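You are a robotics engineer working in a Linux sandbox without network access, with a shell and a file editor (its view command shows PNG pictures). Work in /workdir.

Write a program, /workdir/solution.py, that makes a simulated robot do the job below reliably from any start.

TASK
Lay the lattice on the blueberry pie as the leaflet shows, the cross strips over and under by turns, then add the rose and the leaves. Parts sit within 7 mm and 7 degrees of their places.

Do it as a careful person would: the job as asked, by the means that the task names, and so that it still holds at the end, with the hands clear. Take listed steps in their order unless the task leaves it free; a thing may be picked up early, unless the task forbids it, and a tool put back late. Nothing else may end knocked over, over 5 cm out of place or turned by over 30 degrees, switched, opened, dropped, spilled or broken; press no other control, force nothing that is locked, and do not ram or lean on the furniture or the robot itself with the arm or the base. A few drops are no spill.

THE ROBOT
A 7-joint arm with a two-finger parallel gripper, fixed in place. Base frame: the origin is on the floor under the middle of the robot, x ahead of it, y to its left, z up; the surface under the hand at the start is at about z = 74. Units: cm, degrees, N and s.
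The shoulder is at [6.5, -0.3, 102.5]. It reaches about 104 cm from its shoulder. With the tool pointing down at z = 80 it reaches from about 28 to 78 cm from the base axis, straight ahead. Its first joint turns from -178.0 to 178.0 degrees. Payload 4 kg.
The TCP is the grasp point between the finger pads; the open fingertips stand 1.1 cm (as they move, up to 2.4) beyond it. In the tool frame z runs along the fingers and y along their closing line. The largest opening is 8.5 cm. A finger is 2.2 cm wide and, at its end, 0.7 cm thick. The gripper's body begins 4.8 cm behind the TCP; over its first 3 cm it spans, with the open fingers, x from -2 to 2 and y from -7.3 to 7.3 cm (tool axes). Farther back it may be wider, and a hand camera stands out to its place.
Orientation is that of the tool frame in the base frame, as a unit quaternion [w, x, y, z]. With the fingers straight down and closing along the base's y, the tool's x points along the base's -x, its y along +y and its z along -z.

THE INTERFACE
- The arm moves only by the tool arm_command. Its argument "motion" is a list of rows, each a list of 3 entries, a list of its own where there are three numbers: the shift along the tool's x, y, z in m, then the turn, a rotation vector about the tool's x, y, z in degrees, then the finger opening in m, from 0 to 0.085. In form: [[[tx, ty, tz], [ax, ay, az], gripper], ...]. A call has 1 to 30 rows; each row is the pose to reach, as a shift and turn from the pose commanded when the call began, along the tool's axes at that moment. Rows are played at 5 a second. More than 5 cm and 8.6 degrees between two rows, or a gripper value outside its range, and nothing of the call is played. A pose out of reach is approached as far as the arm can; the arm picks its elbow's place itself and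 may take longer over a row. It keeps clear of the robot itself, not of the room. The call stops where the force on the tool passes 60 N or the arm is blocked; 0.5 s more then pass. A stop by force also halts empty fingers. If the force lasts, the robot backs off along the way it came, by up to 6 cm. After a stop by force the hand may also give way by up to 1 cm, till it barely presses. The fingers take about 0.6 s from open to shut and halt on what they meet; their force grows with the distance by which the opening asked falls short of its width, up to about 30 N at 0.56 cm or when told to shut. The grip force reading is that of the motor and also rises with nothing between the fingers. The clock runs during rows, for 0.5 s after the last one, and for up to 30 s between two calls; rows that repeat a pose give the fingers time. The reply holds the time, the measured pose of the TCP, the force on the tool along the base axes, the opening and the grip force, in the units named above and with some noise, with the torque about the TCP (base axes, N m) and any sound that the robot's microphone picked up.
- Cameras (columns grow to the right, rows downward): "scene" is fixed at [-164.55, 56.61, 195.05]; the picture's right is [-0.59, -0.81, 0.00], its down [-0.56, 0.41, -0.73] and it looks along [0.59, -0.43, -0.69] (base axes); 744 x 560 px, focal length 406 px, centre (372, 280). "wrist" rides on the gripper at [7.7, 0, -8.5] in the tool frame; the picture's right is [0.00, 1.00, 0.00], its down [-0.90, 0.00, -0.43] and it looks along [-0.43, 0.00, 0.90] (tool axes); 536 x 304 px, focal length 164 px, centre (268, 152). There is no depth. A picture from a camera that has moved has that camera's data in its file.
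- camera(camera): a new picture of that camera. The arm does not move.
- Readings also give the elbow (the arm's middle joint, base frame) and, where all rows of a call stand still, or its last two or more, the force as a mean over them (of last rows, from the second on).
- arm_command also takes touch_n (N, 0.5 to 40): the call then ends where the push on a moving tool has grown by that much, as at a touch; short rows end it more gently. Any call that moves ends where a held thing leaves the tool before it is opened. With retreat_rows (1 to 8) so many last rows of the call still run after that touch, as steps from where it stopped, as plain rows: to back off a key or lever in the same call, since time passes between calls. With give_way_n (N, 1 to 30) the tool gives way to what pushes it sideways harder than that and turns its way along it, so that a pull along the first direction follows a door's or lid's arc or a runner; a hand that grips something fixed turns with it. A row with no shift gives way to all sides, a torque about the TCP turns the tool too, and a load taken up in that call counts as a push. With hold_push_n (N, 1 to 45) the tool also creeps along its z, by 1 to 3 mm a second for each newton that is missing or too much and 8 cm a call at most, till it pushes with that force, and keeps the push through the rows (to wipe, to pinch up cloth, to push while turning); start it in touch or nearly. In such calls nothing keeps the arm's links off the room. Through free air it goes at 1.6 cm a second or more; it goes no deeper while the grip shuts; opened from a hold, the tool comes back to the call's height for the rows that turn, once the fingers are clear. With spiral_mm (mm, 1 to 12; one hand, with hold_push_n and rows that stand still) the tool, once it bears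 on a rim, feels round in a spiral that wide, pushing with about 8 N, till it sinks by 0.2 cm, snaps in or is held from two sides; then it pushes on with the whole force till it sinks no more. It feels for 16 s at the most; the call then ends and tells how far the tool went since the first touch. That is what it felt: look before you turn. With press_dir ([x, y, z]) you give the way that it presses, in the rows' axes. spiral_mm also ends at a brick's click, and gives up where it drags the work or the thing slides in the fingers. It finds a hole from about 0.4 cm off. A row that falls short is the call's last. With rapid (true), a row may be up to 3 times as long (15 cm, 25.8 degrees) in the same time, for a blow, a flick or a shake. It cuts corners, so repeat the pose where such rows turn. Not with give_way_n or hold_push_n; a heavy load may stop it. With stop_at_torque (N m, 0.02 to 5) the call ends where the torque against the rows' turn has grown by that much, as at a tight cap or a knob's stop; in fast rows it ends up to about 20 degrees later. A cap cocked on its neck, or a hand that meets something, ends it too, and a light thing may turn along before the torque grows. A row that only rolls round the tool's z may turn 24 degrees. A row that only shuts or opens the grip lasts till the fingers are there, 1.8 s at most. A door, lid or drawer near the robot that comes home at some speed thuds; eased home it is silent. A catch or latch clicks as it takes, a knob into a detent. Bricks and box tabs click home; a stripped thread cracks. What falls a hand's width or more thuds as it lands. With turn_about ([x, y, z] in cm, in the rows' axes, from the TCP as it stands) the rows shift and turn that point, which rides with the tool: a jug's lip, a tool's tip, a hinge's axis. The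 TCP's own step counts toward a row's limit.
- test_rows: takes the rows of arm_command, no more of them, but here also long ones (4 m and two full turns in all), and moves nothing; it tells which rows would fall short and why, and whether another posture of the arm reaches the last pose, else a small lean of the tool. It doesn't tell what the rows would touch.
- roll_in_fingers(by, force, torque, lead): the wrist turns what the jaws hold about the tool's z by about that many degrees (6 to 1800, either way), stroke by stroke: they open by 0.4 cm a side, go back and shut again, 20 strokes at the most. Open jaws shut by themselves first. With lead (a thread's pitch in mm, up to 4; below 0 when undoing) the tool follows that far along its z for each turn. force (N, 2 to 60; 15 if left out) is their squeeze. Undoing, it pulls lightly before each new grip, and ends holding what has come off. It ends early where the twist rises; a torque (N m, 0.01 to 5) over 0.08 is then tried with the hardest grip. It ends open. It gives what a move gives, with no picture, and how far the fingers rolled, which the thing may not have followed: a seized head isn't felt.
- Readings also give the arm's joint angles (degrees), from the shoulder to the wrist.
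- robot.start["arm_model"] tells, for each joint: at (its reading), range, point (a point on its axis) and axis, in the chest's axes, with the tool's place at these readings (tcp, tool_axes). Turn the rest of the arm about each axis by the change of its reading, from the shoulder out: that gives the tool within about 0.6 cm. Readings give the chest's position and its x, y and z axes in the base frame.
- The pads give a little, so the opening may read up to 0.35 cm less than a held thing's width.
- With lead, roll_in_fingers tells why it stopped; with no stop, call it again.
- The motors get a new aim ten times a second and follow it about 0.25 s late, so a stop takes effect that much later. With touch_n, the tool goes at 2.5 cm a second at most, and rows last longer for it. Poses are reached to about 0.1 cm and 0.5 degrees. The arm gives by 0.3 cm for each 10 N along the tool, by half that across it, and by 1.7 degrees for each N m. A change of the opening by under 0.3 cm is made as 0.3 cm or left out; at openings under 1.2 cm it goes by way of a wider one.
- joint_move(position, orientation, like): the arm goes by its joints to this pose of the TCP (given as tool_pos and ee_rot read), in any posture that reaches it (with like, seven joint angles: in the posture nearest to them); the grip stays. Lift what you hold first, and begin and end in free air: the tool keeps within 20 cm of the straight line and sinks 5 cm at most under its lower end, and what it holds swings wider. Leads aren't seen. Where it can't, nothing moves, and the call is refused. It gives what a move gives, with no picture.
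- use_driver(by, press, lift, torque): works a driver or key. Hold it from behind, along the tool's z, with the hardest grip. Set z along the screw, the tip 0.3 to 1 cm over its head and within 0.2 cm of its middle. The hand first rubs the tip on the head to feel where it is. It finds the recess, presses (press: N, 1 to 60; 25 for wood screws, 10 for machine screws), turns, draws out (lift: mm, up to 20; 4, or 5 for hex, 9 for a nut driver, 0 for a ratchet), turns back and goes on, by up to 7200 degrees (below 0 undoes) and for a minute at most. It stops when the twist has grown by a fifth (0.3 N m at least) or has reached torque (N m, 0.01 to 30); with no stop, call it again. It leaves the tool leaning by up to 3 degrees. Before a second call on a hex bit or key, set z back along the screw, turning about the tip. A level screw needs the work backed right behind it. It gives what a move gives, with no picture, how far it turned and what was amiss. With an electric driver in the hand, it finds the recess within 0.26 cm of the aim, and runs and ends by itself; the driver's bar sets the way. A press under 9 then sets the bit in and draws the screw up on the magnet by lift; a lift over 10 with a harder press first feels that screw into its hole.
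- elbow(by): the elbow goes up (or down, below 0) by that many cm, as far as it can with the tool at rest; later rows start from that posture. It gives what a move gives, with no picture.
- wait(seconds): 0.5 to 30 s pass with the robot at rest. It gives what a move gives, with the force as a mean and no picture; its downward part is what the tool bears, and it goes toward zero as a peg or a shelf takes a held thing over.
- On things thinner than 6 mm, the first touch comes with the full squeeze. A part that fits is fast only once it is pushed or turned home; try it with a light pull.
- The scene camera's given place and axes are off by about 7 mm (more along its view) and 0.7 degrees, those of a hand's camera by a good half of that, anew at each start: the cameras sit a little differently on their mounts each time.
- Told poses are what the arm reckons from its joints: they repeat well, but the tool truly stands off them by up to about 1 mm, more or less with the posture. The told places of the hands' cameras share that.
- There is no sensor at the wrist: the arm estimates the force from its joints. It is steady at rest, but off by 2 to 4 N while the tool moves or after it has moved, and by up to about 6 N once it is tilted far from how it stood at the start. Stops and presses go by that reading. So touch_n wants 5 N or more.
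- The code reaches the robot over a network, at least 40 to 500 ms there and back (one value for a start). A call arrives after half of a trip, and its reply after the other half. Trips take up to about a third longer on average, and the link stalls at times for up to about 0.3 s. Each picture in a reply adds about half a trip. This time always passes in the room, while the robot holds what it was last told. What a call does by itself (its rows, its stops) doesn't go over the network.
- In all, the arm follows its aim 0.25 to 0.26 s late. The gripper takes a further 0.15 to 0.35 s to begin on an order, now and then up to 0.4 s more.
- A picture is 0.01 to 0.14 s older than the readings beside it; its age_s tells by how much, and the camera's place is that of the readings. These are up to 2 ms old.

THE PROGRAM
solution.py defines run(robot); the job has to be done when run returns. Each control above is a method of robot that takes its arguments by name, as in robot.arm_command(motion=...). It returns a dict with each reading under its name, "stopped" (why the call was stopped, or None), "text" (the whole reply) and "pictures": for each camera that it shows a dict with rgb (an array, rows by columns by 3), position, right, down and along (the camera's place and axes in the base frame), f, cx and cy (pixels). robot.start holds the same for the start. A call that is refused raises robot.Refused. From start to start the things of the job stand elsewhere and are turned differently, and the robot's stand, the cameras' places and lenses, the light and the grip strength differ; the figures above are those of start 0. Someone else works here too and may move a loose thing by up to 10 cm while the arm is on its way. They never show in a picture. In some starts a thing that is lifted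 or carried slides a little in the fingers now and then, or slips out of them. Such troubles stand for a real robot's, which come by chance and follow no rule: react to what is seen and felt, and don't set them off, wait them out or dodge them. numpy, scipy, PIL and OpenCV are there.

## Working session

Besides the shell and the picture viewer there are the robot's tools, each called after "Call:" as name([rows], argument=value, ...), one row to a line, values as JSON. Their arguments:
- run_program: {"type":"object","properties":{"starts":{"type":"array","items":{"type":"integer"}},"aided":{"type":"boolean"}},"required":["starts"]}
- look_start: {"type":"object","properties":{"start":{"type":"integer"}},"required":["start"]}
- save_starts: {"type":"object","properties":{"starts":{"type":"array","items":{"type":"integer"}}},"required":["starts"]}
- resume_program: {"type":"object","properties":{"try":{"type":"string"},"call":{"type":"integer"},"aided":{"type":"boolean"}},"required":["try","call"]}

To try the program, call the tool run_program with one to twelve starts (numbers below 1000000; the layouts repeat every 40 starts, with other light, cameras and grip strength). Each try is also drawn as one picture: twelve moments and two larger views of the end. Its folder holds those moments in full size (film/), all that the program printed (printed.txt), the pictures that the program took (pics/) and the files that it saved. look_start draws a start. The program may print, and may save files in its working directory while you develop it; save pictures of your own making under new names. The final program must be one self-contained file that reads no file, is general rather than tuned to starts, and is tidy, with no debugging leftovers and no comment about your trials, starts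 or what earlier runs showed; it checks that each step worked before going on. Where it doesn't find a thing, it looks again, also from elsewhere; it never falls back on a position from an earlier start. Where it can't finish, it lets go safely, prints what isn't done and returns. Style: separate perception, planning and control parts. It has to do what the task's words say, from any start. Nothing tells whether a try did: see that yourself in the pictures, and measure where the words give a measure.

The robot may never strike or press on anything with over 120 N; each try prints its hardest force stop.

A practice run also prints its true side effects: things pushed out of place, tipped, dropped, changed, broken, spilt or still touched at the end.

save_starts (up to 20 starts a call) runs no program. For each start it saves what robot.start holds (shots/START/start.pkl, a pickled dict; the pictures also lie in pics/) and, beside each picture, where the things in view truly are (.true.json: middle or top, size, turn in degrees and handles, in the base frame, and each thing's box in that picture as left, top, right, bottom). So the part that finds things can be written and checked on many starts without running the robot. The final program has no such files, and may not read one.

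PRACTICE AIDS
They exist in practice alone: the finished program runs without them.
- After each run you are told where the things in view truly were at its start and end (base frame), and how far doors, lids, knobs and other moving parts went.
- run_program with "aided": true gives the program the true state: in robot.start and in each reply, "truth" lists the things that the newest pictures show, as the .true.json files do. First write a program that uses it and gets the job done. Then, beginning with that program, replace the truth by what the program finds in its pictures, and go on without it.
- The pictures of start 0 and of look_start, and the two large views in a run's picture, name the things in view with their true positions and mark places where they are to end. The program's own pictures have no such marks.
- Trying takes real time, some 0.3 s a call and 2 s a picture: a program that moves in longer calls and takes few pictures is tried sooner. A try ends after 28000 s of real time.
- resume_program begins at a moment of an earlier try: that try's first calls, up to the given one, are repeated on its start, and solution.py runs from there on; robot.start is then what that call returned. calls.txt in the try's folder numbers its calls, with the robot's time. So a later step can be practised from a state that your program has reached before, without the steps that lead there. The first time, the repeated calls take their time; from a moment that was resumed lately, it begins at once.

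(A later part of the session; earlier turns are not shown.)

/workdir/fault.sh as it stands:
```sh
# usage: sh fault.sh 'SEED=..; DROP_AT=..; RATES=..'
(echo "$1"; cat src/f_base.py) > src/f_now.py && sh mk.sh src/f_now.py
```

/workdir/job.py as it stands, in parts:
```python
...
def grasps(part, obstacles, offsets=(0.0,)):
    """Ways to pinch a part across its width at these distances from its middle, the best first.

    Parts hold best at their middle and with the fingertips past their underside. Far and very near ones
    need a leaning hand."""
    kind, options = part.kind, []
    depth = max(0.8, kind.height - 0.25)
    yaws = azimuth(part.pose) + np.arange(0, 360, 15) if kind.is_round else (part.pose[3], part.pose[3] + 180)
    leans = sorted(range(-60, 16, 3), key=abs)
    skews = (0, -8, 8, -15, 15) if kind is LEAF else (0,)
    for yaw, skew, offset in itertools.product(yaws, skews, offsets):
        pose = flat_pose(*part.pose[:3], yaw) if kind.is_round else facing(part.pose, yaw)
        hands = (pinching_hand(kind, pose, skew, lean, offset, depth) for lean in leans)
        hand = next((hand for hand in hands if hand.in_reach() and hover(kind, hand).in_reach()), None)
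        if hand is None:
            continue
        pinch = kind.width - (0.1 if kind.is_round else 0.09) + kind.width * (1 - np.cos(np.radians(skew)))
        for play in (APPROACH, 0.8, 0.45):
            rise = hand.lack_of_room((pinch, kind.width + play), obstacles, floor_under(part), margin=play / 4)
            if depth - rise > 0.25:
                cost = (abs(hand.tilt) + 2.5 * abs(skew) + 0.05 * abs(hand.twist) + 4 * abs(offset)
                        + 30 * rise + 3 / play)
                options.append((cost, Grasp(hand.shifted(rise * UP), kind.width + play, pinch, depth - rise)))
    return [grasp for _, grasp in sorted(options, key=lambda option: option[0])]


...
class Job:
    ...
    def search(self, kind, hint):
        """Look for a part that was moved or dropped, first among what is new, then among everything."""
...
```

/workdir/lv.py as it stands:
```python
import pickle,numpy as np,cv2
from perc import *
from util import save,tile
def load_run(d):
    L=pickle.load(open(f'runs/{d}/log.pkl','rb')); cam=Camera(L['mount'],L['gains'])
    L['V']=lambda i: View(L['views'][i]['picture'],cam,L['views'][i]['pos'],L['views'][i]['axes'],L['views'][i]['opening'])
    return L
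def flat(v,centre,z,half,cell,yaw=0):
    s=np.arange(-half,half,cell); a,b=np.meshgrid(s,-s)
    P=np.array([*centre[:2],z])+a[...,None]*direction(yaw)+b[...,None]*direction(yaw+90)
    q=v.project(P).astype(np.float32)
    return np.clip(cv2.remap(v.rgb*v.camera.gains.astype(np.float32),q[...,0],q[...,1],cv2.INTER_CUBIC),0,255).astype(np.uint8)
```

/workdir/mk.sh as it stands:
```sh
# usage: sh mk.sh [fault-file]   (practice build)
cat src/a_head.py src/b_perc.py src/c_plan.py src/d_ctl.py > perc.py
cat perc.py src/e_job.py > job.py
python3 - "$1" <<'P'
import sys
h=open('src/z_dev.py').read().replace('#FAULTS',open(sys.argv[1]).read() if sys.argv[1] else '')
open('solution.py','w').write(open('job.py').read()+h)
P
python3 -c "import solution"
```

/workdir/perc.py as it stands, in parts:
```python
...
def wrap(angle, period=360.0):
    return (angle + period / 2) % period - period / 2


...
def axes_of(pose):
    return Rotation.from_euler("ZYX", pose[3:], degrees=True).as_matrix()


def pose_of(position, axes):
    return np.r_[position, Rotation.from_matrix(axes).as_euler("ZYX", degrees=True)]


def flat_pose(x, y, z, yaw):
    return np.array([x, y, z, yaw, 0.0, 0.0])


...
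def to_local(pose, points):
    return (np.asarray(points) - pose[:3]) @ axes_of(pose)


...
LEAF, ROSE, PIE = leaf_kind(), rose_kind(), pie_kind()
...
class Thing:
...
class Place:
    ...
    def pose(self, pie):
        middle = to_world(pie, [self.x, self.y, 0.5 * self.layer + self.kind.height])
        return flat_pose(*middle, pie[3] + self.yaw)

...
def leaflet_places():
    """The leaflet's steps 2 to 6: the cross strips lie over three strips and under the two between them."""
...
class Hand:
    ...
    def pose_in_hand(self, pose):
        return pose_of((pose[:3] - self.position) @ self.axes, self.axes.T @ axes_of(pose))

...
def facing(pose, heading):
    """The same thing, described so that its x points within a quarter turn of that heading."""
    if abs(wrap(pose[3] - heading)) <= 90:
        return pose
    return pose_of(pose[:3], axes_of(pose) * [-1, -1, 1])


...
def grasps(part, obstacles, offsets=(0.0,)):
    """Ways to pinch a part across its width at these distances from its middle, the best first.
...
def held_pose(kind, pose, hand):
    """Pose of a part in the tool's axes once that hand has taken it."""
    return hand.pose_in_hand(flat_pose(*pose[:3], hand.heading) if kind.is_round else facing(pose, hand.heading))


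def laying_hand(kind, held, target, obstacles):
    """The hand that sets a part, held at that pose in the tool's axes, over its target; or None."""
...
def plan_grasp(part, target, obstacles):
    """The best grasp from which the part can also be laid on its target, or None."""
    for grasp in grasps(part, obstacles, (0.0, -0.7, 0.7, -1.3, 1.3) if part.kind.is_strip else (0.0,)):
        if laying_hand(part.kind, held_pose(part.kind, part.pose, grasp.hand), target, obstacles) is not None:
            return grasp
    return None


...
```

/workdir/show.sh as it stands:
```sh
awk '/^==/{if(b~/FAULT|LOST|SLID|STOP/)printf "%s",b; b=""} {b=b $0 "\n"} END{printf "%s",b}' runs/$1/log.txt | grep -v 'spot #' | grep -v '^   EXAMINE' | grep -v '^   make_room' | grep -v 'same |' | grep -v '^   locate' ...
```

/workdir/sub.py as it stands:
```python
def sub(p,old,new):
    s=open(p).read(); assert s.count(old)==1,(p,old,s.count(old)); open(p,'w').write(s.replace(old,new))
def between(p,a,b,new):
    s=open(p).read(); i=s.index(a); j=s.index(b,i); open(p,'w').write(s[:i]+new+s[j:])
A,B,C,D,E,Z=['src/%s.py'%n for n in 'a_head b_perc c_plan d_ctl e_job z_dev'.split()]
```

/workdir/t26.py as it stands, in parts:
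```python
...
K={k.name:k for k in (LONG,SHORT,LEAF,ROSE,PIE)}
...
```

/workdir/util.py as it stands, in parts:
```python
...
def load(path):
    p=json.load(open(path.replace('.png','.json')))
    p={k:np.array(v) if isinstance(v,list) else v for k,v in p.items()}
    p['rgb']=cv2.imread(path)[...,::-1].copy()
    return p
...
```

```bash
cd /workdir && for s in 7 9 16 18 19; do echo "##### $s"; sh show.sh 019_start$s | awk '/^==/{if(b~/Leaving|Stopped/)printf "%s",b; b=""} {b=b $0 "\n"} END{if(b~/Leaving|Stopped/)printf "%s",b}' | cut -c1-120; done
```

```text
##### 7
== bottom strip long strip 0.0 0 call 8 t 21.2
grasp tilt -0 depth 0.80 open 3.8 pinch 2.11
FAULT drop 0.22 at [15.86 2.00 4.95]
hand #7 LOST | exp true 4.56 -17.92 -7.21 -0.4 t152 f0.1
SEARCH [31.87 41.05 79.30 224.54 0.00]
examine #10,11 [18.02 52.42 74.93 43.54 0.72 17.79] sup 0.99/288 true -0.10 0.09 0.04 0.5 t152
Stopped: the fingers cannot get at the long strip.
Not done: bottom strip at (0.0, 0.0), bottom strip at (-8.8, 0.0), bottom strip at (8.8, 0.0), cross strip at (0.0, 0.0)
##### 9
== leaf leaf -4.4 -6.6 call 244 t 395.1
grasp tilt -0 depth 0.80 open 4.0 pinch 2.31
FAULT drop 0.94 at [-2.76 -6.91 6.41]
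hand #77 LOST | exp true 0.77 -1.72 -3.00 8.6 t17 f0.1
SEARCH [58.15 12.09 80.80 -33.48 0.00]
examine #80,81 [58.48 14.06 80.50 155.08 9.96 18.42] sup 1.00/112 true -0.11 0.16 0.03 -0.1 t17
Leaving out a leaf: the fingers cannot get at the leaf.
== leaf leaf 4.4 -6.6 call 266 t 425.7
grasp tilt -0 depth 0.80 open 4.0 pinch 2.31
FAULT drop 0.61 at [-12.33 -7.54 6.50]
hand #85 LOST | exp true 5.40 -3.70 -2.96 56.1 t0 f0.0
SEARCH [58.12 20.89 80.80 33.90 0.00]
examine #88,89 [58.43 -2.43 75.05 44.43 1.19 -10.07] sup 1.00/112 true 0.08 -0.03 -0.00 0.6 t27
Leaving out a leaf: the fingers cannot get at the leaf.
== leaf leaf -4.4 6.6 call 288 t 457.9
grasp tilt -0 depth 0.80 open 4.0 pinch 2.31
FAULT drop 0.58 at [-15.49 0.03 6.40]
hand #93 LOST | exp true -5.60 3.67 -2.86 56.1 t0 f0.0
SEARCH [44.95 12.04 80.80 213.90 0.00]
examine #96,97 [50.02 -3.26 75.21 90.34 3.34 20.35] sup 1.00/112 true -0.05 0.15 0.04 -0.3 t25
Leaving out a leaf: the fingers cannot get at the leaf.
##### 16
== leaf leaf 4.4 0.0 call 366 t 514.1
grasp tilt -0 depth 0.80 open 4.0 pinch 2.31
FAULT drop 0.83 at [9.03 -2.00 6.50]
hand #114 LOST | exp true -4.53 1.95 -3.61 -3.6 t14 f0.1
SEARCH [32.26 40.68 80.80 135.25 0.00]
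examine #117,118 [30.44 45.41 80.22 131.91 7.31 11.70] sup 1.00/112 true -0.04 0.07 -0.15 0.1 t14
Leaving out a leaf: the fingers cannot get at the leaf.
== leaf leaf -4.4 6.6 call 417 t 581.7
grasp tilt -0 depth 0.80 open 4.0 pinch 2.31
FAULT drop 0.88 at [-7.39 4.69 6.44]
hand #130 LOST | exp true 0.12 3.48 -3.40 -16.1 t0 f0.1
SEARCH [33.86 29.79 80.80 258.94 0.00]
examine #133,134 [37.30 29.06 80.30 64.04 -1.45 0.79] sup 1.00/112 true -0.06 -0.02 -0.00 -1.0 t0
Leaving out a leaf: the fingers cannot get at the leaf.
##### 18
== leaf leaf -4.4 -6.6 call 254 t 420.1
grasp tilt -0 depth 0.80 open 4.0 pinch 2.31
FAULT drop 0.80 at [1.08 -8.13 6.40]
hand #79 LOST | exp true 1.82 -5.34 -3.41 22.8 t0 f0.2
SEARCH [43.13 39.03 80.80 11.21 0.00]
examine #82,83 [40.31 43.94 80.33 34.62 1.50 -0.96] sup 1.00/112 true 0.05 -0.09 -0.03 -0.6 t0
Leaving out a leaf: the fingers cannot get at the leaf.
##### 19
== cross strip short strip 0 -8.8 call 153 t 240.4
grasp tilt -0 depth 0.80 open 3.8 pinch 2.11
FAULT drop 0.75 at [11.64 -4.90 5.54]
hand #51 LOST | exp true -6.30 -8.87 -3.38 -89.1 t0 f0.0
SEARCH [50.33 6.49 79.80 90.24 0.00]
examine #54,55 [44.37 17.04 80.77 60.43 27.05 0.92] sup 0.77/127 true 3.65 0.05 0.28 -0.4 t29
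examine #56,57 [46.05 20.01 79.08 60.67 26.69 0.54] sup 0.93/171 true -0.15 0.04 0.23 -0.7 t29
examine #58,59 [46.02 19.99 79.22 60.37 26.21 -7.05] sup 0.91/137 true -0.06 0.00 0.12 -0.4 t29
grasp tilt 26 depth 0.34 open 3.0 pinch 2.11
hand #60 LOST | exp true -3.12 -1.23 -6.15 -0.4 t35 f0.1
examine #62,63 [45.70 20.44 78.97 60.09 26.81 -13.43] sup 0.94/137 true -0.20 0.01 0.04 -0.1 t35
Stopped: the fingers cannot get at the short strip.
Not done: cross strip at (0.0, -8.8), cross strip at (0.0, 8.8), top strip at (-4.4, 0.0), top strip at (4.4, 0.0), rose
```

```bash
cd /workdir && cat > t29.py <<'E'
from t26 import *
import re,time
def stuck():
    for d in sorted(glob.glob('runs/01[589]_*')+glob.glob('runs/02*')):
        lines=open(d+'/log.txt').read().split('\n'); L=None
        for i,l in enumerate(lines):
            if 'cannot get at' in l:
                L=L or load_run(d[5:])
                last=[x for x in lines[:i] if x.startswith('   examine') or x.startswith('   locate')][-1]
                idx=[int(v) for v in re.search(r'#([\d,]+)',last).group(1).split(',')]
                e=[e for e in L['events'] if e[1]==idx and e[0] in('examine','locate')][-1]
                head=[x for x in lines[:i] if x.startswith('==')][-1].split()
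                x,y=float(head[-6]),float(head[-5]); kind=K[e[2]]
                pl=[p for p in leaflet_places() if p.kind is kind and abs(p.x-x)<.1 and abs(p.y-y)<.1 and p.name.split()[0]==head[1]][0]
                yield d[5:],L,idx,Thing(kind,e[3].copy()),pl.pose(L['pie']),[Thing(K[n],q) for n,q in e[5]]
if __name__=='__main__':
    ims=[]
    for d,L,idx,part,tg,obs in stuck():
        t0=time.time(); g=plan_grasp(part,tg,obs)
        print(d,idx,part.kind.name,to_local(L['pie'],part.pose[:3]).round(1),(part.pose[3:]-[L['pie'][3],0,0]).round(),g and (round(g.depth,2),round(g.opening,2),round(g.hand.tilt),round(g.hand.roll),round(wrap(g.hand.heading-part.pose[3],180))),round(time.time()-t0,1))
        if d.startswith('019'): ims.append(flat(L['V'](idx[0]),part.pose,part.pose[2],7,0.05,L['pie'][3]))
    cv2.imwrite('v/stuck.png',np.vstack([np.hstack(ims[:4]),np.hstack(ims[4:8])])[...,::-1])
E
python3 t29.py
```

```text
015_start0 [18, 19] short strip [32.5  5.2 -3.2] [-88.   0.   0.] None 0.0
015_start18 [31, 32] short strip [13.4 -1.6 -0.1] [-94.   2.   0.] None 0.0
015_start19 [24, 25] short strip [14.  -0.7  0.2] [89. -0.  0.] None 0.0
015_start3 [64, 65] long strip [15.2  1.  -0.2] [-89.   0.   0.] (np.float64(0.47), 2.65, 0, 0, 0) 0.0
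015_start7 [52, 53] short strip [ 7.1 -7.4  1.3] [-11.   5.   0.] None 0.0
015_start9 [17, 18] short strip [-22.9   2.7  -3. ] [-88.   0.   0.] None 0.0
018_start18 [82, 83] leaf [ 1.1 -8.   1.6] [-97.   0.   0.] None 0.0
018_start7 [107, 108] short strip [37.6  2.1 -3.2] [-94.   0.   0.] None 0.0
018_start9 [99, 100] leaf [-2.5 -6.9  1.5] [65.  0.  0.] None 0.0
018_start9 [184, 185] leaf [-12.4  -7.5  -4.3] [77.  0.  0.] None 0.0
019_start16 [117, 118] leaf [ 9.  -2.1  1.4] [-3.  7. 12.] None 0.0
019_start16 [133, 134] leaf [-7.4  4.7  1.5] [-71.  -1.   0.] None 0.0
019_start18 [82, 83] leaf [ 1.1 -8.1  1.5] [-100.    1.   -0.] None 0.0
019_start19 [62, 63] short strip [14.  -4.2  0.2] [-30.  27. -13.] None 0.0
019_start7 [10, 11] long strip [17.8  1.9 -3.9] [-91.   1.  18.] None 0.0
019_start9 [80, 81] leaf [-2.4 -6.9  1.7] [65. 10. 18.] None 0.0
019_start9 [88, 89] leaf [-18.9  -6.8  -3.8] [-46.   1. -10.] None 0.0
019_start9 [96, 97] leaf [-19.7   1.6  -3.6] [ 0.  3. 20.] None 0.0
```

View /workdir/v/stuck.png

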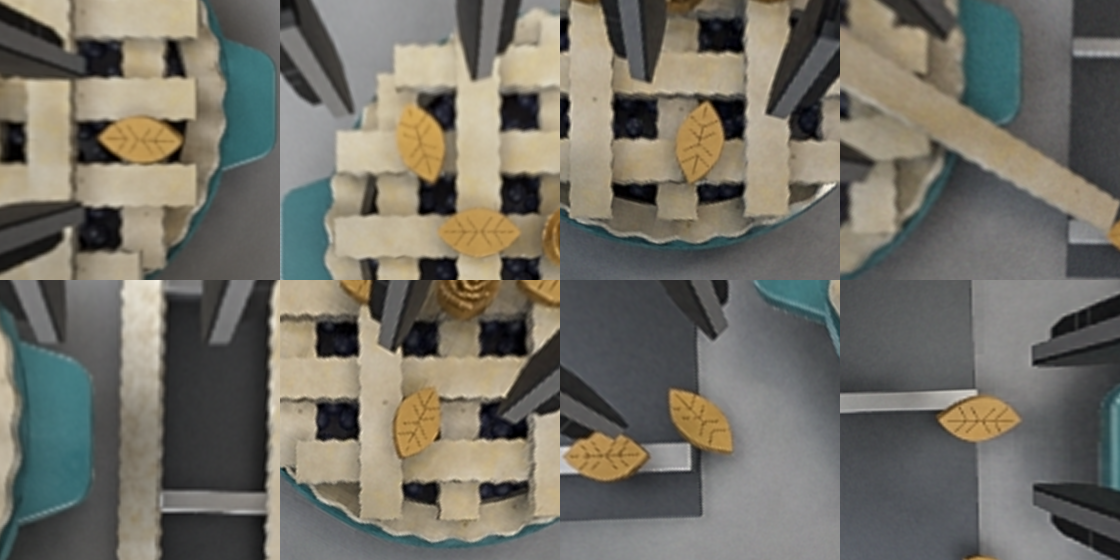

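```bash
cd /workdir && cat > t30.py <<'E'
from t29 import *
import perc
from dataclasses import replace
Q=np.array([[0,-1,0],[1,0,0],[0,0,1.]])
TIPS=replace(LEAF,length=2.4,width=4.2,contour=LEAF.contour@Q)
def turned(p): return pose_of(p[:3],axes_of(p)@Q)
def best(part,obs,offs=(0.,)):
    g=grasps(part,obs,offs); return g and '%.2f/%.1f'%(g[0].depth,g[0].opening-part.kind.width) or '   -    '
for d,L,idx,part,tg,obs in stuck():
    o=(0,-.7,.7,-1.3,1.3) if part.kind.is_strip else (0,)
    row=[best(Thing(part.kind,part.pose*[1,1,1,1,1,k]),obs,o) for k in (1,.5,0)]
    if part.kind is LEAF:
        row+=['off',best(part,obs,(-.8,.8)),'tips']+[best(Thing(TIPS,turned(part.pose*[1,1,1,1,k,1])),obs,(0,-.6,.6)) for k in (1,0)]
    print(d,idx[0],part.kind.name[:5],*row)
E
python3 t30.py
```

```text
015_start0 18 short    -        -        -    
015_start18 31 short    -        -        -    
015_start19 24 short    -        -        -    
015_start3 64 long  0.47/0.5 0.47/0.5 0.47/0.5
015_start7 52 short    -        -        -    
015_start9 17 short    -        -        -    
018_start18 82 leaf    -        -        -     off 0.49/0.5 tips 0.48/1.6 0.48/1.6
018_start7 107 short    -        -        -    
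018_start9 99 leaf    -        -        -     off    -     tips    -        -    
018_start9 184 leaf    -        -        -     off    -     tips    -        -    
019_start16 117 leaf    -        -        -     off    -     tips 0.45/0.5 0.58/0.5
019_start16 133 leaf    -        -        -     off    -     tips 0.35/0.8 0.42/0.8
019_start18 82 leaf    -        -        -     off 0.42/0.5 tips 0.39/1.6 0.45/1.6
019_start19 62 short    -        -     0.36/1.6
019_start7 10 long     -        -        -    
019_start9 80 leaf    -     0.28/1.6    -     off 0.45/0.5 tips    -        -    
019_start9 88 leaf    -     0.44/0.5 0.64/0.5 off    -     tips 0.53/1.6 0.59/1.6
019_start9 96 leaf    -     0.44/1.6 0.77/1.6 off 0.25/0.5 tips    -        -    
```

```bash
cd /workdir && cat > /tmp/e4.py <<'E'
from sub import *
between(C,'def held_pose','def laying_hand','''def held_pose(kind, pose, hand):
    """Pose of a part in the tool's axes once that hand has taken it and its pads have squared it up."""
    pose = flat_pose(*pose[:3], hand.heading) if kind.is_round else facing(pose, hand.heading)
    return hand.pose_in_hand(np.r_[pose[:5], hand.roll])


''')
between(C,'def plan_grasp','def settled','''def plan_grasp(part, target, obstacles):
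    """The best grasp from which the part can also be laid on its target, or None.

    Where there is no room to follow a part's roll, the hand follows half of it."""
    kind = part.kind
    offsets = (0.0,) if kind.is_round else (0.0, -0.7, 0.7) + (-1.3, 1.3) * kind.is_strip
    for share in (1.0, 0.5) if part.pose[5] else (1.0,):
        for grasp in grasps(Thing(kind, part.pose * [1, 1, 1, 1, 1, share]), obstacles, offsets):
            if laying_hand(kind, held_pose(kind, part.pose, grasp.hand), target, obstacles) is not None:
                return grasp
    return None


''')
E
python3 /tmp/e4.py && sh mk.sh && python3 t29.py | cut -c1-140 | grep -v None; python3 t17.py 2>&1 | cut -c1-220 | head -20
```

```text
015_start3 [64, 65] long strip [15.2  1.  -0.2] [-89.   0.   0.] (np.float64(0.47), 2.65, 0, 0, 0) 0.0
018_start18 [82, 83] leaf [ 1.1 -8.   1.6] [-97.   0.   0.] (np.float64(0.49), 2.85, 0, 0, -15) 0.1
019_start18 [82, 83] leaf [ 1.1 -8.1  1.5] [-100.    1.   -0.] (np.float64(0.42), 2.85, 1, 0, -15) 0.1
019_start9 [80, 81] leaf [-2.4 -6.9  1.7] [65. 10. 18.] (np.float64(0.37), 4.0, 7, -9, 0) 0.1
019_start9 [88, 89] leaf [-18.9  -6.8  -3.8] [-46.   1. -10.] (np.float64(0.46), 2.85, 1, 5, 0) 0.1
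019_start9 [96, 97] leaf [-19.7   1.6  -3.6] [ 0.  3. 20.] (np.float64(0.44), 4.0, -3, 10, 0) 0.1
0 2.1 sh t-2 s0 d0.80 dr0.37 re0.43 | ro t0 s0 d1.15 dr0.06 re1.15 | le t-33 s0 d0.80 dr0.37 re0.42 | le t-18 s0 d0.80 dr0.06 re0.42 | le t-5 s0 d0.80 dr0.37 re0.42
3 2.0 ro t0 s0 d1.15 dr0.06 re1.15
6 2.0 ro t5 s0 d1.15 dr0.06 re1.15
7 2.0 ro t0 s0 d1.15 dr0.06 re1.15 | le t-18 s0 d0.80 dr0.37 re0.42 | le t-5 s0 d0.80 dr0.37 re0.42
8 1.9 ro t0 s0 d1.15 dr0.23 re1.15 | le t-9 s0 d0.80 dr0.37 re0.42
1 2.1 sh t-5 s0 d0.80 dr0.37 re0.43 | ro t0 s0 d1.15 dr0.23 re1.15 | le t-39 s0 d0.80 dr0.37 re0.42 | le t-24 s0 d0.80 dr0.37 re0.42 | le t-11 s0 d0.80 dr0.37 re0.42
2 1.9 ro t2 s0 d1.15 dr0.06 re1.15
4 2.1 ro t0 s0 d1.15 dr0.06 re1.15 | le t-24 s0 d0.80 dr0.37 re0.42 | le t-11 s0 d0.80 dr0.14 re0.42 | le t-9 s0 d0.80 dr0.37 re0.42
10 1.9 ro t0 s0 d1.15 dr0.06 re1.15 | le t-14 s0 d0.80 dr0.09 re0.42 | le t-3 s0 d0.80 dr0.31 re0.42
11 1.9 ro t0 s0 d1.15 dr0.06 re1.15 | le t-6 s0 d0.80 dr0.26 re0.42
12 1.9 ro t0 s0 d1.15 dr0.06 re1.15 | le t-9 s0 d0.80 dr0.37 re0.42
13 1.7 ro t0 s0 d1.15 dr0.06 re1.15 | le t-6 s0 d0.80 dr0.26 re0.42 | NONE
14 2.0 ro t0 s0 d1.15 dr0.06 re1.15 | le t-27 s0 d0.80 dr0.37 re0.42 | le t-11 s0 d0.80 dr0.14 re0.42
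15 1.9 sh t-3 s0 d0.80 dr0.37 re0.43 | ro t0 s0 d1.15 dr0.23 re1.15 | le t-39 s0 d0.80 dr0.37 re0.42 | le t-23 s0 d0.80 dr0.37 re0.42 | NONE
17 1.8 ro t0 s0 d1.15 dr0.06 re1.15 | le t-21 s0 d0.80 dr0.37 re0.42 | le t-9 s0 d0.80 dr0.37 re0.42 | le t-3 s0 d0.80 dr0.37 re0.42 | NONE
9 2.0 ro t0 s0 d1.15 dr0.23 re1.15 | le t-18 s0 d0.80 dr0.06 re0.42 | le t-5 s0 d0.80 dr0.37 re0.42
```

```bash
cd /workdir && python3 - <<'E'
from sub import *
sub(C,'''0.05 * abs(hand.twist) + 4 * abs(offset)
''','''0.05 * abs(hand.twist) + 80 * abs(offset) / kind.length
''')
E
sh mk.sh && python3 t17.py 2>&1 | cut -c1-220 | head -8; awk 'length>120{print FILENAME": "FNR}' job.py
sh fault.sh "SEED=5; DROP_AT=(0.1,0.95); RATES=dict(strip=dict(slide=.2,miss=.15,moved=.15,pie=.08),deco=dict(slide=.2,miss=.2,moved=.15,pie=.08))"
```

```text
0 2.0 sh t-2 s0 d0.80 dr0.37 re0.43 | ro t0 s0 d1.15 dr0.06 re1.15 | le t-33 s0 d0.80 dr0.37 re0.42 | le t-21 s0 d0.80 dr0.37 re0.42 | le t-5 s0 d0.80 dr0.37 re0.42
3 1.9 ro t0 s0 d1.15 dr0.06 re1.15
6 2.0 ro t5 s0 d1.15 dr0.06 re1.15
7 2.0 ro t0 s0 d1.15 dr0.06 re1.15 | le t-18 s0 d0.80 dr0.37 re0.42 | le t-5 s0 d0.80 dr0.37 re0.42
8 1.9 ro t0 s0 d1.15 dr0.23 re1.15 | le t-9 s0 d0.80 dr0.37 re0.42
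1 2.1 sh t-5 s0 d0.80 dr0.37 re0.43 | ro t0 s0 d1.15 dr0.23 re1.15 | le t-39 s0 d0.80 dr0.37 re0.42 | le t-27 s0 d0.80 dr0.37 re0.42 | le t-11 s0 d0.80 dr0.37 re0.42
2 1.9 ro t2 s0 d1.15 dr0.06 re1.15
4 2.1 ro t0 s0 d1.15 dr0.06 re1.15 | le t-24 s0 d0.80 dr0.37 re0.42 | le t-14 s0 d0.80 dr0.37 re0.42 | le t-11 s0 d0.80 dr0.37 re0.42 | le t-2 s0 d0.80 dr0.37 re0.42
```

Call:
run_program(starts=[41,42,44,45,48,55], aided=true)

```text
start 41: the program ran to its end; ended at 522 s after 313 calls; force stops 0; side effects: none; picture: runs/020_start41/film.png
truly, at the start (base frame, cm): short frozen strip middle [55.6, 13.8, 75.2], turned 44.0 degrees; long frozen strip middle [48.7, 21.0, 75.2], turned 44.0 degrees; short frozen strip middle [52.1, 17.4, 75.2], turned 44.0 degrees; short frozen strip middle [-1.1, 72.8, 75.2], turned 47.0 degrees; long frozen strip middle [45.2, 24.6, 75.2], turned 44.0 degrees; long frozen strip middle [41.8, 28.2, 75.2], turned 44.0 degrees; long frozen strip middle [6.2, 65.9, 75.2], turned 47.0 degrees; short frozen strip middle [2.5, 69.4, 75.2], turned 47.0 degrees; long frozen strip middle [9.8, 62.5, 75.2], turned 47.0 degrees; long frozen strip middle [13.5, 59.1, 75.2], turned 47.0 degrees; pastry leaf middle [12.3, 83.2, 75.2], turned -43.0 degrees; pastry leaf middle [17.7, 78.2, 75.2], turned -43.0 degrees; pastry leaf middle [23.1, 73.1, 75.2], turned -43.0 degrees; pastry leaf middle [55.7, 37.9, 75.2], turned -46.0 degrees; pastry leaf middle [60.8, 32.6, 75.2], turned -46.0 degrees; pastry leaf middle [65.9, 27.2, 75.2], turned -46.0 degrees
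truly, at the end (base frame, cm): short frozen strip middle [25.7, 42.0, 79.5], turned 135.0 degrees; long frozen strip middle [35.0, 45.0, 80.0], turned 44.0 degrees; short frozen strip middle [38.1, 41.9, 79.0], turned 45.0 degrees; short frozen strip middle [38.1, 54.3, 79.5], turned 134.0 degrees; long frozen strip middle [28.6, 45.1, 79.5], turned 135.0 degrees; long frozen strip middle [31.8, 48.1, 79.5], turned 135.0 degrees; long frozen strip middle [28.7, 51.2, 80.0], turned 45.0 degrees; short frozen strip middle [25.7, 54.4, 79.0], turned 45.0 degrees; long frozen strip middle [34.9, 51.2, 79.5], turned 134.0 degrees; long frozen strip middle [31.9, 48.2, 79.0], turned 45.0 degrees; pastry leaf middle [34.9, 45.0, 80.5], turned -45.0 degrees; pastry leaf middle [28.7, 51.3, 80.5], turned -46.0 degrees; pastry leaf middle [39.6, 49.6, 80.5], turned -168.0 degrees; pastry leaf middle [24.1, 46.7, 80.5], turned 12.0 degrees; pastry leaf middle [30.1, 40.3, 80.5], turned 79.0 degrees; pastry leaf middle [33.4, 55.8, 80.5], turned 79.0 degrees
The lattice, the rose and the leaves are in place.
search@10 exam@11 pie@18 exam@34 slid@42 lost@54 exam@56 search@70 exam@71 search@77 exam@78 search@84 exam@85 exam@94 | cpu 25 pics 101

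start 42: the program ran to its end; ended at 525 s after 348 calls; force stops 0; side effects: none; picture: runs/020_start42/film.png
truly, at the start (base frame, cm): short frozen strip middle [44.4, -35.1, 75.2], turned 3.0 degrees; long frozen strip middle [43.9, -25.1, 75.2], turned 3.0 degrees; short frozen strip middle [44.2, -30.1, 75.2], turned 3.0 degrees; short frozen strip middle [41.4, 46.6, 75.2], turned 1.0 degrees; long frozen strip middle [43.7, -20.1, 75.2], turned 3.0 degrees; long frozen strip middle [43.5, -15.1, 75.2], turned 3.0 degrees; long frozen strip middle [41.6, 36.6, 75.2], turned 1.0 degrees; short frozen strip middle [41.5, 41.6, 75.2], turned 1.0 degrees; long frozen strip middle [41.7, 31.6, 75.2], turned 1.0 degrees; long frozen strip middle [41.8, 26.6, 75.2], turned 1.0 degrees; pastry leaf middle [58.3, 44.3, 75.2], turned -89.0 degrees; pastry leaf middle [58.4, 37.0, 75.2], turned -89.0 degrees; pastry leaf middle [58.6, 29.6, 75.2], turned -89.0 degrees; pastry leaf middle [60.4, -16.9, 75.2], turned -87.0 degrees; pastry leaf middle [60.7, -24.3, 75.2], turned -87.0 degrees; pastry leaf middle [61.1, -31.7, 75.2], turned -87.0 degrees
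truly, at the end (base frame, cm): short frozen strip middle [37.9, 6.6, 79.5], turned 89.0 degrees; long frozen strip middle [46.6, 2.2, 80.0], turned 0.0 degrees; short frozen strip middle [46.6, -2.4, 79.0], turned 0.0 degrees; short frozen strip middle [55.5, 6.5, 79.5], turned 90.0 degrees; long frozen strip middle [42.2, 6.5, 79.5], turned 89.0 degrees; long frozen strip middle [46.6, 6.5, 79.5], turned 90.0 degrees; long frozen strip middle [46.5, 11.0, 80.0], turned 0.0 degrees; short frozen strip middle [46.6, 15.2, 79.0], turned 0.0 degrees; long frozen strip middle [50.9, 6.4, 79.5], turned 89.0 degrees; long frozen strip middle [46.5, 6.4, 79.0], turned -1.0 degrees; pastry leaf middle [46.7, 2.2, 80.5], turned -89.0 degrees; pastry leaf middle [46.7, 11.0, 80.5], turned -89.0 degrees; pastry leaf middle [53.4, 10.9, 80.5], turned -147.0 degrees; pastry leaf middle [40.2, 11.0, 80.5], turned -34.0 degrees; pastry leaf middle [40.0, 2.2, 80.5], turned 34.0 degrees; pastry leaf middle [53.2, 2.1, 80.5], turned -33.0 degrees
The lattice, the rose and the leaves are in place.
search@14 exam@15 search@21 exam@22 exam@31 lost@41 pie@42 exam@45 exam@53 exam@58 exam@69 slid@74 exam@89 | cpu 30 pics 108

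start 44: the program ran to its end; ended at 509 s after 338 calls; force stops 0; side effects: none; picture: runs/020_start44/film.png
truly, at the start (base frame, cm): short frozen strip middle [67.3, 9.6, 75.2], turned 45.0 degrees; long frozen strip middle [60.2, 16.7, 75.2], turned 45.0 degrees; short frozen strip middle [63.7, 13.1, 75.2], turned 45.0 degrees; short frozen strip middle [6.5, 67.3, 75.2], turned 45.0 degrees; long frozen strip middle [56.7, 20.2, 75.2], turned 45.0 degrees; long frozen strip middle [53.2, 23.8, 75.2], turned 45.0 degrees; long frozen strip middle [13.5, 60.2, 75.2], turned 45.0 degrees; short frozen strip middle [10.0, 63.8, 75.2], turned 45.0 degrees; long frozen strip middle [17.1, 56.7, 75.2], turned 45.0 degrees; long frozen strip middle [20.6, 53.1, 75.2], turned 45.0 degrees; pastry leaf middle [20.3, 77.3, 75.2], turned -45.0 degrees; pastry leaf middle [25.5, 72.1, 75.2], turned -45.0 degrees; pastry leaf middle [66.9, 33.8, 75.2], turned -45.0 degrees; pastry leaf middle [72.1, 28.5, 75.2], turned -45.0 degrees; pastry leaf middle [77.3, 23.3, 75.2], turned -45.0 degrees; pastry rose middle [34.3, 21.7, 74.7], turned 90.0 degrees
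truly, at the end (base frame, cm): short frozen strip middle [32.5, 34.7, 79.5], turned 135.0 degrees; long frozen strip middle [42.0, 37.8, 80.0], turned 45.0 degrees; short frozen strip middle [45.2, 34.8, 79.0], turned 45.0 degrees; short frozen strip middle [45.0, 47.3, 79.5], turned 135.0 degrees; long frozen strip middle [35.7, 37.9, 79.5], turned 135.0 degrees; long frozen strip middle [38.9, 41.0, 79.5], turned 135.0 degrees; long frozen strip middle [35.7, 44.1, 80.0], turned 45.0 degrees; short frozen strip middle [32.7, 47.3, 79.0], turned 45.0 degrees; long frozen strip middle [41.9, 44.2, 79.5], turned 135.0 degrees; long frozen strip middle [38.9, 41.0, 79.0], turned 45.0 degrees; pastry leaf middle [41.9, 37.9, 80.5], turned 135.0 degrees; pastry leaf middle [46.7, 42.7, 80.5], turned -169.0 degrees; pastry leaf middle [37.3, 33.4, 80.5], turned -101.0 degrees; pastry leaf middle [31.1, 39.5, 80.5], turned 12.0 degrees; pastry leaf middle [40.5, 48.8, 80.5], turned 80.0 degrees; pastry leaf middle [35.6, 44.2, 80.5], turned 135.0 degrees
The lattice, the rose and the leaves are in place.
exam@9 pie@19 exam@27 pie@45 search@54 exam@55 search@61 exam@62 exam@71 pie@77 exam@93 | cpu 25 pics 104

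start 45: the program ran to its end; ended at 223 s after 164 calls; force stops 0; side effects: none; picture: runs/020_start45/film.png
truly, at the start (base frame, cm): short frozen strip middle [45.6, -30.9, 75.2], turned -2.0 degrees; long frozen strip middle [45.9, -20.9, 75.2], turned -2.0 degrees; short frozen strip middle [45.8, -25.9, 75.2], turned -2.0 degrees; short frozen strip middle [44.9, 52.7, 75.2], turned -1.0 degrees; long frozen strip middle [46.1, -15.9, 75.2], turned -2.0 degrees; long frozen strip middle [46.2, -10.9, 75.2], turned -2.0 degrees; long frozen strip middle [44.8, 42.7, 75.2], turned -1.0 degrees; short frozen strip middle [44.8, 47.7, 75.2], turned -1.0 degrees; long frozen strip middle [44.7, 37.7, 75.2], turned -1.0 degrees; long frozen strip middle [44.7, 32.7, 75.2], turned -1.0 degrees; pastry leaf middle [61.6, 50.0, 75.2], turned -91.0 degrees; pastry leaf middle [61.6, 42.6, 75.2], turned -91.0 degrees; pastry leaf middle [61.5, 35.2, 75.2], turned -91.0 degrees; pastry leaf middle [62.9, -13.9, 75.2], turned -92.0 degrees; pastry leaf middle [62.7, -21.3, 75.2], turned -92.0 degrees; pastry leaf middle [62.5, -28.7, 75.2], turned -92.0 degrees
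truly, at the end (base frame, cm): long frozen strip middle [45.9, -20.9, 75.2], turned -2.0 degrees; short frozen strip middle [44.9, 52.7, 75.2], turned -1.0 degrees; long frozen strip middle [44.8, 42.7, 75.2], turned -1.0 degrees; short frozen strip middle [51.6, 20.2, 79.0], turned 0.0 degrees; long frozen strip middle [48.1, 14.3, 79.5], turned -129.0 degrees; long frozen strip middle [51.5, 11.5, 79.0], turned 0.0 degrees; pastry leaf middle [61.6, 50.0, 75.2], turned -91.0 degrees; pastry leaf middle [61.6, 42.6, 75.2], turned -91.0 degrees; pastry leaf middle [61.5, 35.2, 75.2], turned -91.0 degrees; pastry rose middle [34.5, 5.0, 74.7], turned -82.0 degrees; freezer rack middle [48.6, 42.7, 74.5], turned -91.0 degrees; white bearing block middle [38.5, 57.5, 75.2], turned -90.0 degrees; white bearing block middle [38.5, 62.5, 75.2], turned -90.0 degrees; red bearing block middle [38.5, 67.5, 76.2], turned -90.0 degrees; hand wheel middle [62.0, 65.5, 76.5], turned -90.0 degrees; bridge plate middle [50.5, 70.0, 75.5], turned -90.0 degrees
Refused: row 1 steps farther than a row can; nothing moved
exam@13 pie@23 exam@30 exam@34 exam@40 slid@45 exam@48 | cpu 15 pics 50

start 48: the program ran to its end; ended at 416 s after 325 calls; force stops 0; side effects: none; picture: runs/020_start48/film.png
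truly, at the start (base frame, cm): short frozen strip middle [42.3, -25.6, 75.2], turned -2.0 degrees; long frozen strip middle [42.7, -15.6, 75.2], turned -2.0 degrees; short frozen strip middle [42.5, -20.6, 75.2], turned -2.0 degrees; short frozen strip middle [41.2, 56.7, 75.2], turned 0.0 degrees; long frozen strip middle [42.9, -10.6, 75.2], turned -2.0 degrees; long frozen strip middle [43.1, -5.6, 75.2], turned -2.0 degrees; long frozen strip middle [41.2, 46.7, 75.2], turned 0.0 degrees; short frozen strip middle [41.2, 51.7, 75.2], turned 0.0 degrees; long frozen strip middle [41.2, 41.7, 75.2], turned 0.0 degrees; long frozen strip middle [41.2, 36.7, 75.2], turned 0.0 degrees; pastry leaf middle [58.0, 54.1, 75.2], turned -90.0 degrees; pastry leaf middle [58.0, 46.7, 75.2], turned -90.0 degrees; pastry leaf middle [58.0, 39.3, 75.2], turned -90.0 degrees; pastry leaf middle [59.8, -8.9, 75.2], turned -92.0 degrees; pastry leaf middle [59.5, -16.3, 75.2], turned -92.0 degrees; pastry leaf middle [59.2, -23.6, 75.2], turned -92.0 degrees
truly, at the end (base frame, cm): short frozen strip middle [37.7, 16.4, 79.5], turned 90.0 degrees; long frozen strip middle [46.6, 12.1, 80.0], turned 0.0 degrees; short frozen strip middle [46.6, 7.7, 79.0], turned 0.0 degrees; short frozen strip middle [55.3, 16.7, 79.5], turned 91.0 degrees; long frozen strip middle [42.1, 16.4, 79.5], turned 90.0 degrees; long frozen strip middle [46.5, 16.4, 79.5], turned 90.0 degrees; long frozen strip middle [46.5, 20.9, 80.0], turned 0.0 degrees; short frozen strip middle [46.5, 25.2, 79.0], turned 0.0 degrees; long frozen strip middle [50.9, 16.5, 79.5], turned 91.0 degrees; long frozen strip middle [46.6, 16.5, 79.0], turned 0.0 degrees; pastry leaf middle [46.5, 12.1, 80.5],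 turned -90.0 degrees; pastry leaf middle [46.5, 20.9, 80.5], turned -91.0 degrees; pastry leaf middle [52.9, 11.7, 80.5], turned 147.0 degrees; pastry leaf middle [39.8, 20.8, 80.5], turned -33.0 degrees; pastry leaf middle [39.9, 12.0, 80.5], turned 34.0 degrees; pastry leaf middle [53.0, 20.8, 80.5], turned 33.0 degrees
The lattice, the rose and the leaves are in place.
exam@9 exam@21 exam@29 search@38 exam@39 exam@52 pie@70 slid@75 search@91 exam@92 | cpu 25 pics 100

start 55: the program ran to its end; ended at 534 s after 335 calls; force stops 0; side effects: none; picture: runs/020_start55/film.png
truly, at the start (base frame, cm): short frozen strip middle [60.9, 16.3, 75.2], turned 45.0 degrees; long frozen strip middle [53.9, 23.4, 75.2], turned 45.0 degrees; short frozen strip middle [57.4, 19.9, 75.2], turned 45.0 degrees; short frozen strip middle [-1.6, 72.0, 75.2], turned 49.0 degrees; long frozen strip middle [50.4, 27.0, 75.2], turned 45.0 degrees; long frozen strip middle [46.8, 30.5, 75.2], turned 45.0 degrees; long frozen strip middle [5.9, 65.4, 75.2], turned 49.0 degrees; short frozen strip middle [2.1, 68.7, 75.2], turned 49.0 degrees; long frozen strip middle [9.7, 62.1, 75.2], turned 49.0 degrees; long frozen strip middle [13.4, 58.8, 75.2], turned 49.0 degrees; pastry leaf middle [11.4, 82.9, 75.2], turned -41.0 degrees; pastry leaf middle [17.0, 78.0, 75.2], turned -41.0 degrees; pastry leaf middle [22.5, 73.1, 75.2], turned -41.0 degrees; pastry leaf middle [60.6, 40.5, 75.2], turned -45.0 degrees; pastry leaf middle [65.8, 35.2, 75.2], turned -45.0 degrees; pastry leaf middle [71.0, 30.0, 75.2], turned -45.0 degrees
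truly, at the end (base frame, cm): short frozen strip middle [25.6, 41.9, 79.5], turned 135.0 degrees; long frozen strip middle [35.1, 45.1, 80.0], turned 45.0 degrees; short frozen strip middle [38.0, 41.9, 79.0], turned 45.0 degrees; short frozen strip middle [38.1, 54.4, 79.5], turned 135.0 degrees; long frozen strip middle [28.8, 45.1, 79.5], turned 135.0 degrees; long frozen strip middle [31.9, 48.1, 79.5], turned 135.0 degrees; long frozen strip middle [28.7, 51.2, 80.0], turned 45.0 degrees; short frozen strip middle [25.7, 54.4, 79.0], turned 45.0 degrees; long frozen strip middle [34.9, 51.3, 79.5], turned 135.0 degrees; long frozen strip middle [31.8, 48.1, 79.0], turned 45.0 degrees; pastry leaf middle [35.0, 45.1, 80.5], turned -46.0 degrees; pastry leaf middle [28.7, 51.3, 80.5], turned -45.0 degrees; pastry leaf middle [39.7, 49.7, 80.5], turned -169.0 degrees; pastry leaf middle [24.1, 46.6, 80.5], turned 13.0 degrees; pastry leaf middle [30.3, 40.4, 80.5], turned 80.0 degrees; pastry leaf middle [33.4, 55.9, 80.5], turned 79.0 degrees
The lattice, the rose and the leaves are in place.
search@10 exam@11 pie@18 search@34 exam@35 slid@41 lost@53 exam@55 lost@57 exam@59 search@73 exam@74 search@80 exam@81 search@87 exam@88 exam@97 lost@99 exam@101 | cpu 29 pics 108
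```

```bash
cd /workdir && tail -42 runs/020_start45/log.txt | cut -c1-150; tail -5 runs/020_start45/calls.txt | cut -c1-300
```

```text
   EXAMINE [48.50 14.76 79.80 50.09 0.00 0.00]
   examine #40,41 [48.54 14.80 79.77 50.06 0.34 12.31] sup 0.74/167 true -0.03 0.04 0.03 -0.1 t0
   grasp tilt -38 twist -140 stretch 66.4 depth 0.48 open 2.7 pinch 2.11
   hand #42 same | exp true 0.07 0.12 -0.00 -0.2 t12 f1.1
   locate #43 [48.06 14.29 79.80 50.38 0.00 0.00] sup 0.73/95 true 0.04 -0.02 0.00 0.6 t0
   DONE true -0.02 -0.03 0.00 0.7 t0
== cross strip short strip 0 -8.8 call 143 t 197.2
   locate #44 [45.65 -30.83 75.50 178.41 0.00 0.00] sup 1.00/146 true 0.04 0.07 0.00 -0.4 t0
   grasp tilt -0 twist 36 stretch 50.5 depth 0.80 open 3.8 pinch 2.11
FAULT slide -0.75
   hand #45 SLID [-0.72 0.04 -0.00 0.00 0.00 0.00] | exp true 0.75 0.02 -0.09 -0.4 t0 f1.1
   hand #46 same | exp true -0.03 0.03 -0.01 -0.6 t0 f1.0
   locate #47 [58.20 5.92 79.80 50.24 0.00 0.00] sup 0.66/58 true 0.05 -0.09 0.00 -0.2 t0
   EXAMINE [58.20 5.92 79.80 50.24 0.00 0.00]
   examine #48,49 [58.19 5.93 79.68 50.14 0.59 -5.19] sup 0.74/95 true 0.04 -0.12 0.11 -0.1 t0
   DONE true 0.03 -0.04 0.00 -0.3 t0
== cross strip short strip 0 8.8 call 161 t 218.6
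Stopped: row 1 steps farther than a row can; nothing moved.
Traceback (most recent call last):
  File "solution.py", line 1380, in run
    _run(_Spy(robot))
    ~~~~^^^^^^^^^^^^^
  File "solution.py", line 1249, in run
    job.withdraw()
    ~~~~~~~~~~~~^^
  File "solution.py", line 1240, in withdraw
    self.arm.move(self.arm.hand.at_height(max(self.arm.hand.position[2], 98)))
    ~~~~~~~~~~~~~^^^^^^^^^^^^^^^^^^^^^^^^^^^^^^^^^^^^^^^^^^^^^^^^^^^^^^^^^^^^^
  File "solution.py", line 886, in move
    if not self._play(path[first:first + 22], options):
           ~~~~~~~~~~^^^^^^^^^^^^^^^^^^^^^^^^^^^^^^^^^
  File "solution.py", line 895, in _play
    reply = self.robot.arm_command(motion=rows, **options)
  File "solution.py", line 1271, in call
    r = getattr(s.r, name)(**kw); _LOG['n'] += 1
Refused: row 1 steps farther than a row can; nothing moved

158 217.2 s arm_command
159 217.3 s camera
160 218.6 s arm_command
161 218.8 s camera
162 222.2 s arm_command
```

```bash
cd /workdir && for s in 41 42 55; do echo "##### $s"; awk '/^==/{if(b~/LOST/)printf "%s",b; b=""} {b=b $0 "\n"}' runs/020_start$s/log.txt | grep -v EXAMINE | cut -c1-130; done
```

```text
##### 41
== rose rose 0 0 call 164 t 279.6
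   locate #53 [14.72 41.35 75.40 0.00 0.00 0.00] sup 1.00/45 true -0.02 0.05 0.00 0.0 t0
   grasp tilt -0 twist -15 stretch 42.6 depth 1.15 open 4.6 pinch 2.90
FAULT slide -0.71
   hand #54 LOST | exp true -0.39 0.57 -0.01 0.0 t0 f0.6
   locate #55 [14.79 41.29 75.40 0.00 0.00 0.00] sup 1.00/45 true -0.09 0.11 0.00 0.0 t0
   examine #56,57 [14.75 41.28 75.36 0.00 0.00 0.00] sup 1.00/90 true -0.05 0.12 0.04 0.0 t0
   grasp tilt -0 twist -15 stretch 42.5 depth 1.15 open 4.6 pinch 2.90
   hand #58 same | exp true -0.08 -0.02 0.02 0.0 t0 f1.1
   hand #59 same | exp true 0.03 0.01 0.02 0.0 t0 f0.9
   locate #60 [31.86 48.07 81.20 134.53 0.00 0.00] sup 1.00/45 true 0.14 -0.05 0.00 0.0 t0
   DONE true 0.08 -0.06 0.00 0.0 t0
##### 42
== cross strip short strip 0 -8.8 call 118 t 199.7
   locate #39 [41.30 46.61 75.50 0.88 0.00 0.00] sup 1.00/146 true 0.10 -0.01 0.00 0.1 t0
   grasp tilt -0 twist -52 stretch 58.7 depth 0.80 open 3.8 pinch 2.11
   hand #40 same | exp true -0.08 0.06 0.03 0.1 t0 f0.9
   hand #41 LOST | exp true 0.03 0.01 0.01 0.3 t0 f0.5
   PIE MOVED [46.64 6.61 78.80 89.65 0.00 0.00]
   locate #44 [55.17 3.08 79.80 78.51 0.00 0.00] sup 0.96/56 true -0.07 -0.04 0.00 0.5 t0
   examine #45,46 [55.19 3.05 79.76 78.52 0.26 -2.52] sup 1.00/82 true -0.05 -0.02 0.04 0.5 t0
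   grasp tilt 0 twist 75 stretch 50.3 depth 0.80 open 3.0 pinch 2.11
   hand #47 same | exp true 0.00 0.04 0.01 -0.5 t0 f0.6
   locate #48 [55.47 6.58 79.80 89.23 0.00 0.00] sup 0.96/57 true -0.08 -0.03 0.00 0.8 t0
   DONE true -0.06 -0.06 0.00 0.4 t0
##### 55
== rose rose 0 0 call 162 t 269.4
   locate #52 [25.43 30.34 75.40 0.00 0.00 0.00] sup 0.91/45 true -0.03 -0.04 0.00 0.0 t0
   grasp tilt -0 twist 0 stretch 36.4 depth 1.15 open 4.6 pinch 2.90
FAULT slide -0.71
   hand #53 LOST | exp true -0.37 0.54 0.00 0.0 t0 f1.2
   locate #54 [25.44 30.31 75.40 0.00 0.00 0.00] sup 1.00/45 true -0.04 -0.01 0.00 0.0 t0
   examine #55,56 [25.34 30.25 75.14 0.00 0.00 0.00] sup 1.00/90 true 0.06 0.05 0.26 0.0 t0
   grasp tilt -0 twist 0 stretch 36.2 depth 1.07 open 4.6 pinch 2.90
   hand #57 LOST | exp true -0.03 0.02 -8.45 0.0 t0 f0.1
   locate #58 [25.36 30.24 75.14 0.00 0.00 0.00] sup 0.93/45 true 0.04 0.06 0.26 0.0 t0
   examine #59,60 [25.33 30.28 75.15 0.00 0.00 0.00] sup 0.98/90 true 0.07 0.02 0.25 0.0 t0
   grasp tilt -0 twist 0 stretch 36.3 depth 1.07 open 4.6 pinch 2.90
   hand #61 same | exp true 0.01 -0.04 0.27 0.0 t0 f0.9
   hand #62 same | exp true -0.02 0.01 0.26 0.0 t0 f1.5
   locate #63 [31.86 48.20 81.20 134.94 0.00 0.00] sup 0.89/45 true 0.04 0.05 0.00 0.0 t0
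   DONE true 0.10 0.03 0.00 0.0 t0
```

```bash
cd /workdir && python3 - <<'E'
import pickle,numpy as np
L=pickle.load(open('runs/020_start45/log.pkl','rb'))
J=np.array(L['joints']); print(len(J))
for j in J[-34:]: print(j)
E
grep -n "rose" -A3 runs/01[67]_*/log.txt | grep "hand #" | awk '{print $4,$NF}' | sort | uniq -c
```

```text
113
[ 41.8  49.2  -3.9  85.4   4.1  45.8 -47.8]
[ 41.8  49.2  -3.9  85.4   4.1  45.7 -47.8]
[ 41.6  42.9  -4.3  82.5   3.5  55.  -47.3]
[  8.4  37.  -18.7  97.6  14.8  47.9  16.7]
[  7.2  35.8 -18.1 102.5  15.6  44.2  16.9]
[  7.7  37.4 -17.4 103.2  16.3  41.9  16.2]
[  7.7  37.4 -17.4 103.2  16.3  41.9  16.2]
[  4.5  29.2 -20.5  99.2  12.1  53.8  20.4]
[  5.   29.9 -20.4  98.   12.2  54.4  20.1]
[  0.2  33.6 -19.6  91.2  12.6  57.4  26.6]
[  0.3  33.5 -19.6  91.3  12.6  57.4  26.5]
[  39.9   57.2   29.    57.7   -3.7  101.7 -125.9]
[  35.2   66.4   29.5   52.4  -12.5  104.7 -136.9]
[  35.1   67.6   29.4   52.5  -12.9  103.4 -137.1]
[  35.1   67.6   29.4   52.5  -12.9  103.5 -137.1]
[ 57.4  50.6  73.9 140.5  67.  -68.7 -52.5]
[ 46.4  50.8  70.8 134.5  78.2 -78.  -41.2]
[ 42.2  52.1  70.2 137.5  78.4 -80.8 -35.1]
[ 40.8  54.3  67.8 138.   75.8 -81.5 -32.9]
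[ 40.8  54.3  67.8 138.   75.8 -81.5 -32.9]
[ 64.7  54.2  86.3 101.3 125.1 -80.3 -97.5]
[  1.6  61.7  81.1  91.9 118.5 -81.4 -95.4]
[  0.5  67.   75.7  95.3 112.6 -74.9 -92.8]
[  0.4  68.8  75.3  95.6 110.6 -74.3 -92.1]
[  0.7  68.7  75.3  96.2 110.3 -73.8 -91.7]
[  2.1  62.5  80.5  93.8 116.8 -79.3 -94.7]
[ 43.5  62.5  75.1  84.1 119.3 -79.4 -95.3]
[ 42.7  61.8  74.5  88.6 119.  -77.2 -90.9]
[ 42.5  63.   73.5  89.3 117.8 -75.8 -90.3]
[ 42.5  63.   73.5  89.2 117.9 -75.8 -90.4]
[ 43.4  57.   78.6  84.1 124.2 -83.7 -94.2]
[ 43.6  57.   78.5  84.5 124.2 -83.5 -94.1]
[ 52.9  54.6  80.9  93.3 125.3 -80.6 -95.1]
[  76.7   81.6  107.4   69.1   91.9 -109.  -175.2]
      1 LOST f0.0
      1 same f0.0
      1 same f0.1
      2 same f0.3
      2 same f0.4
      4 same f0.5
      1 same f0.6
      3 same f0.7
      5 same f0.8
      2 same f0.9
      1 same f1.0
      1 same f1.2
```

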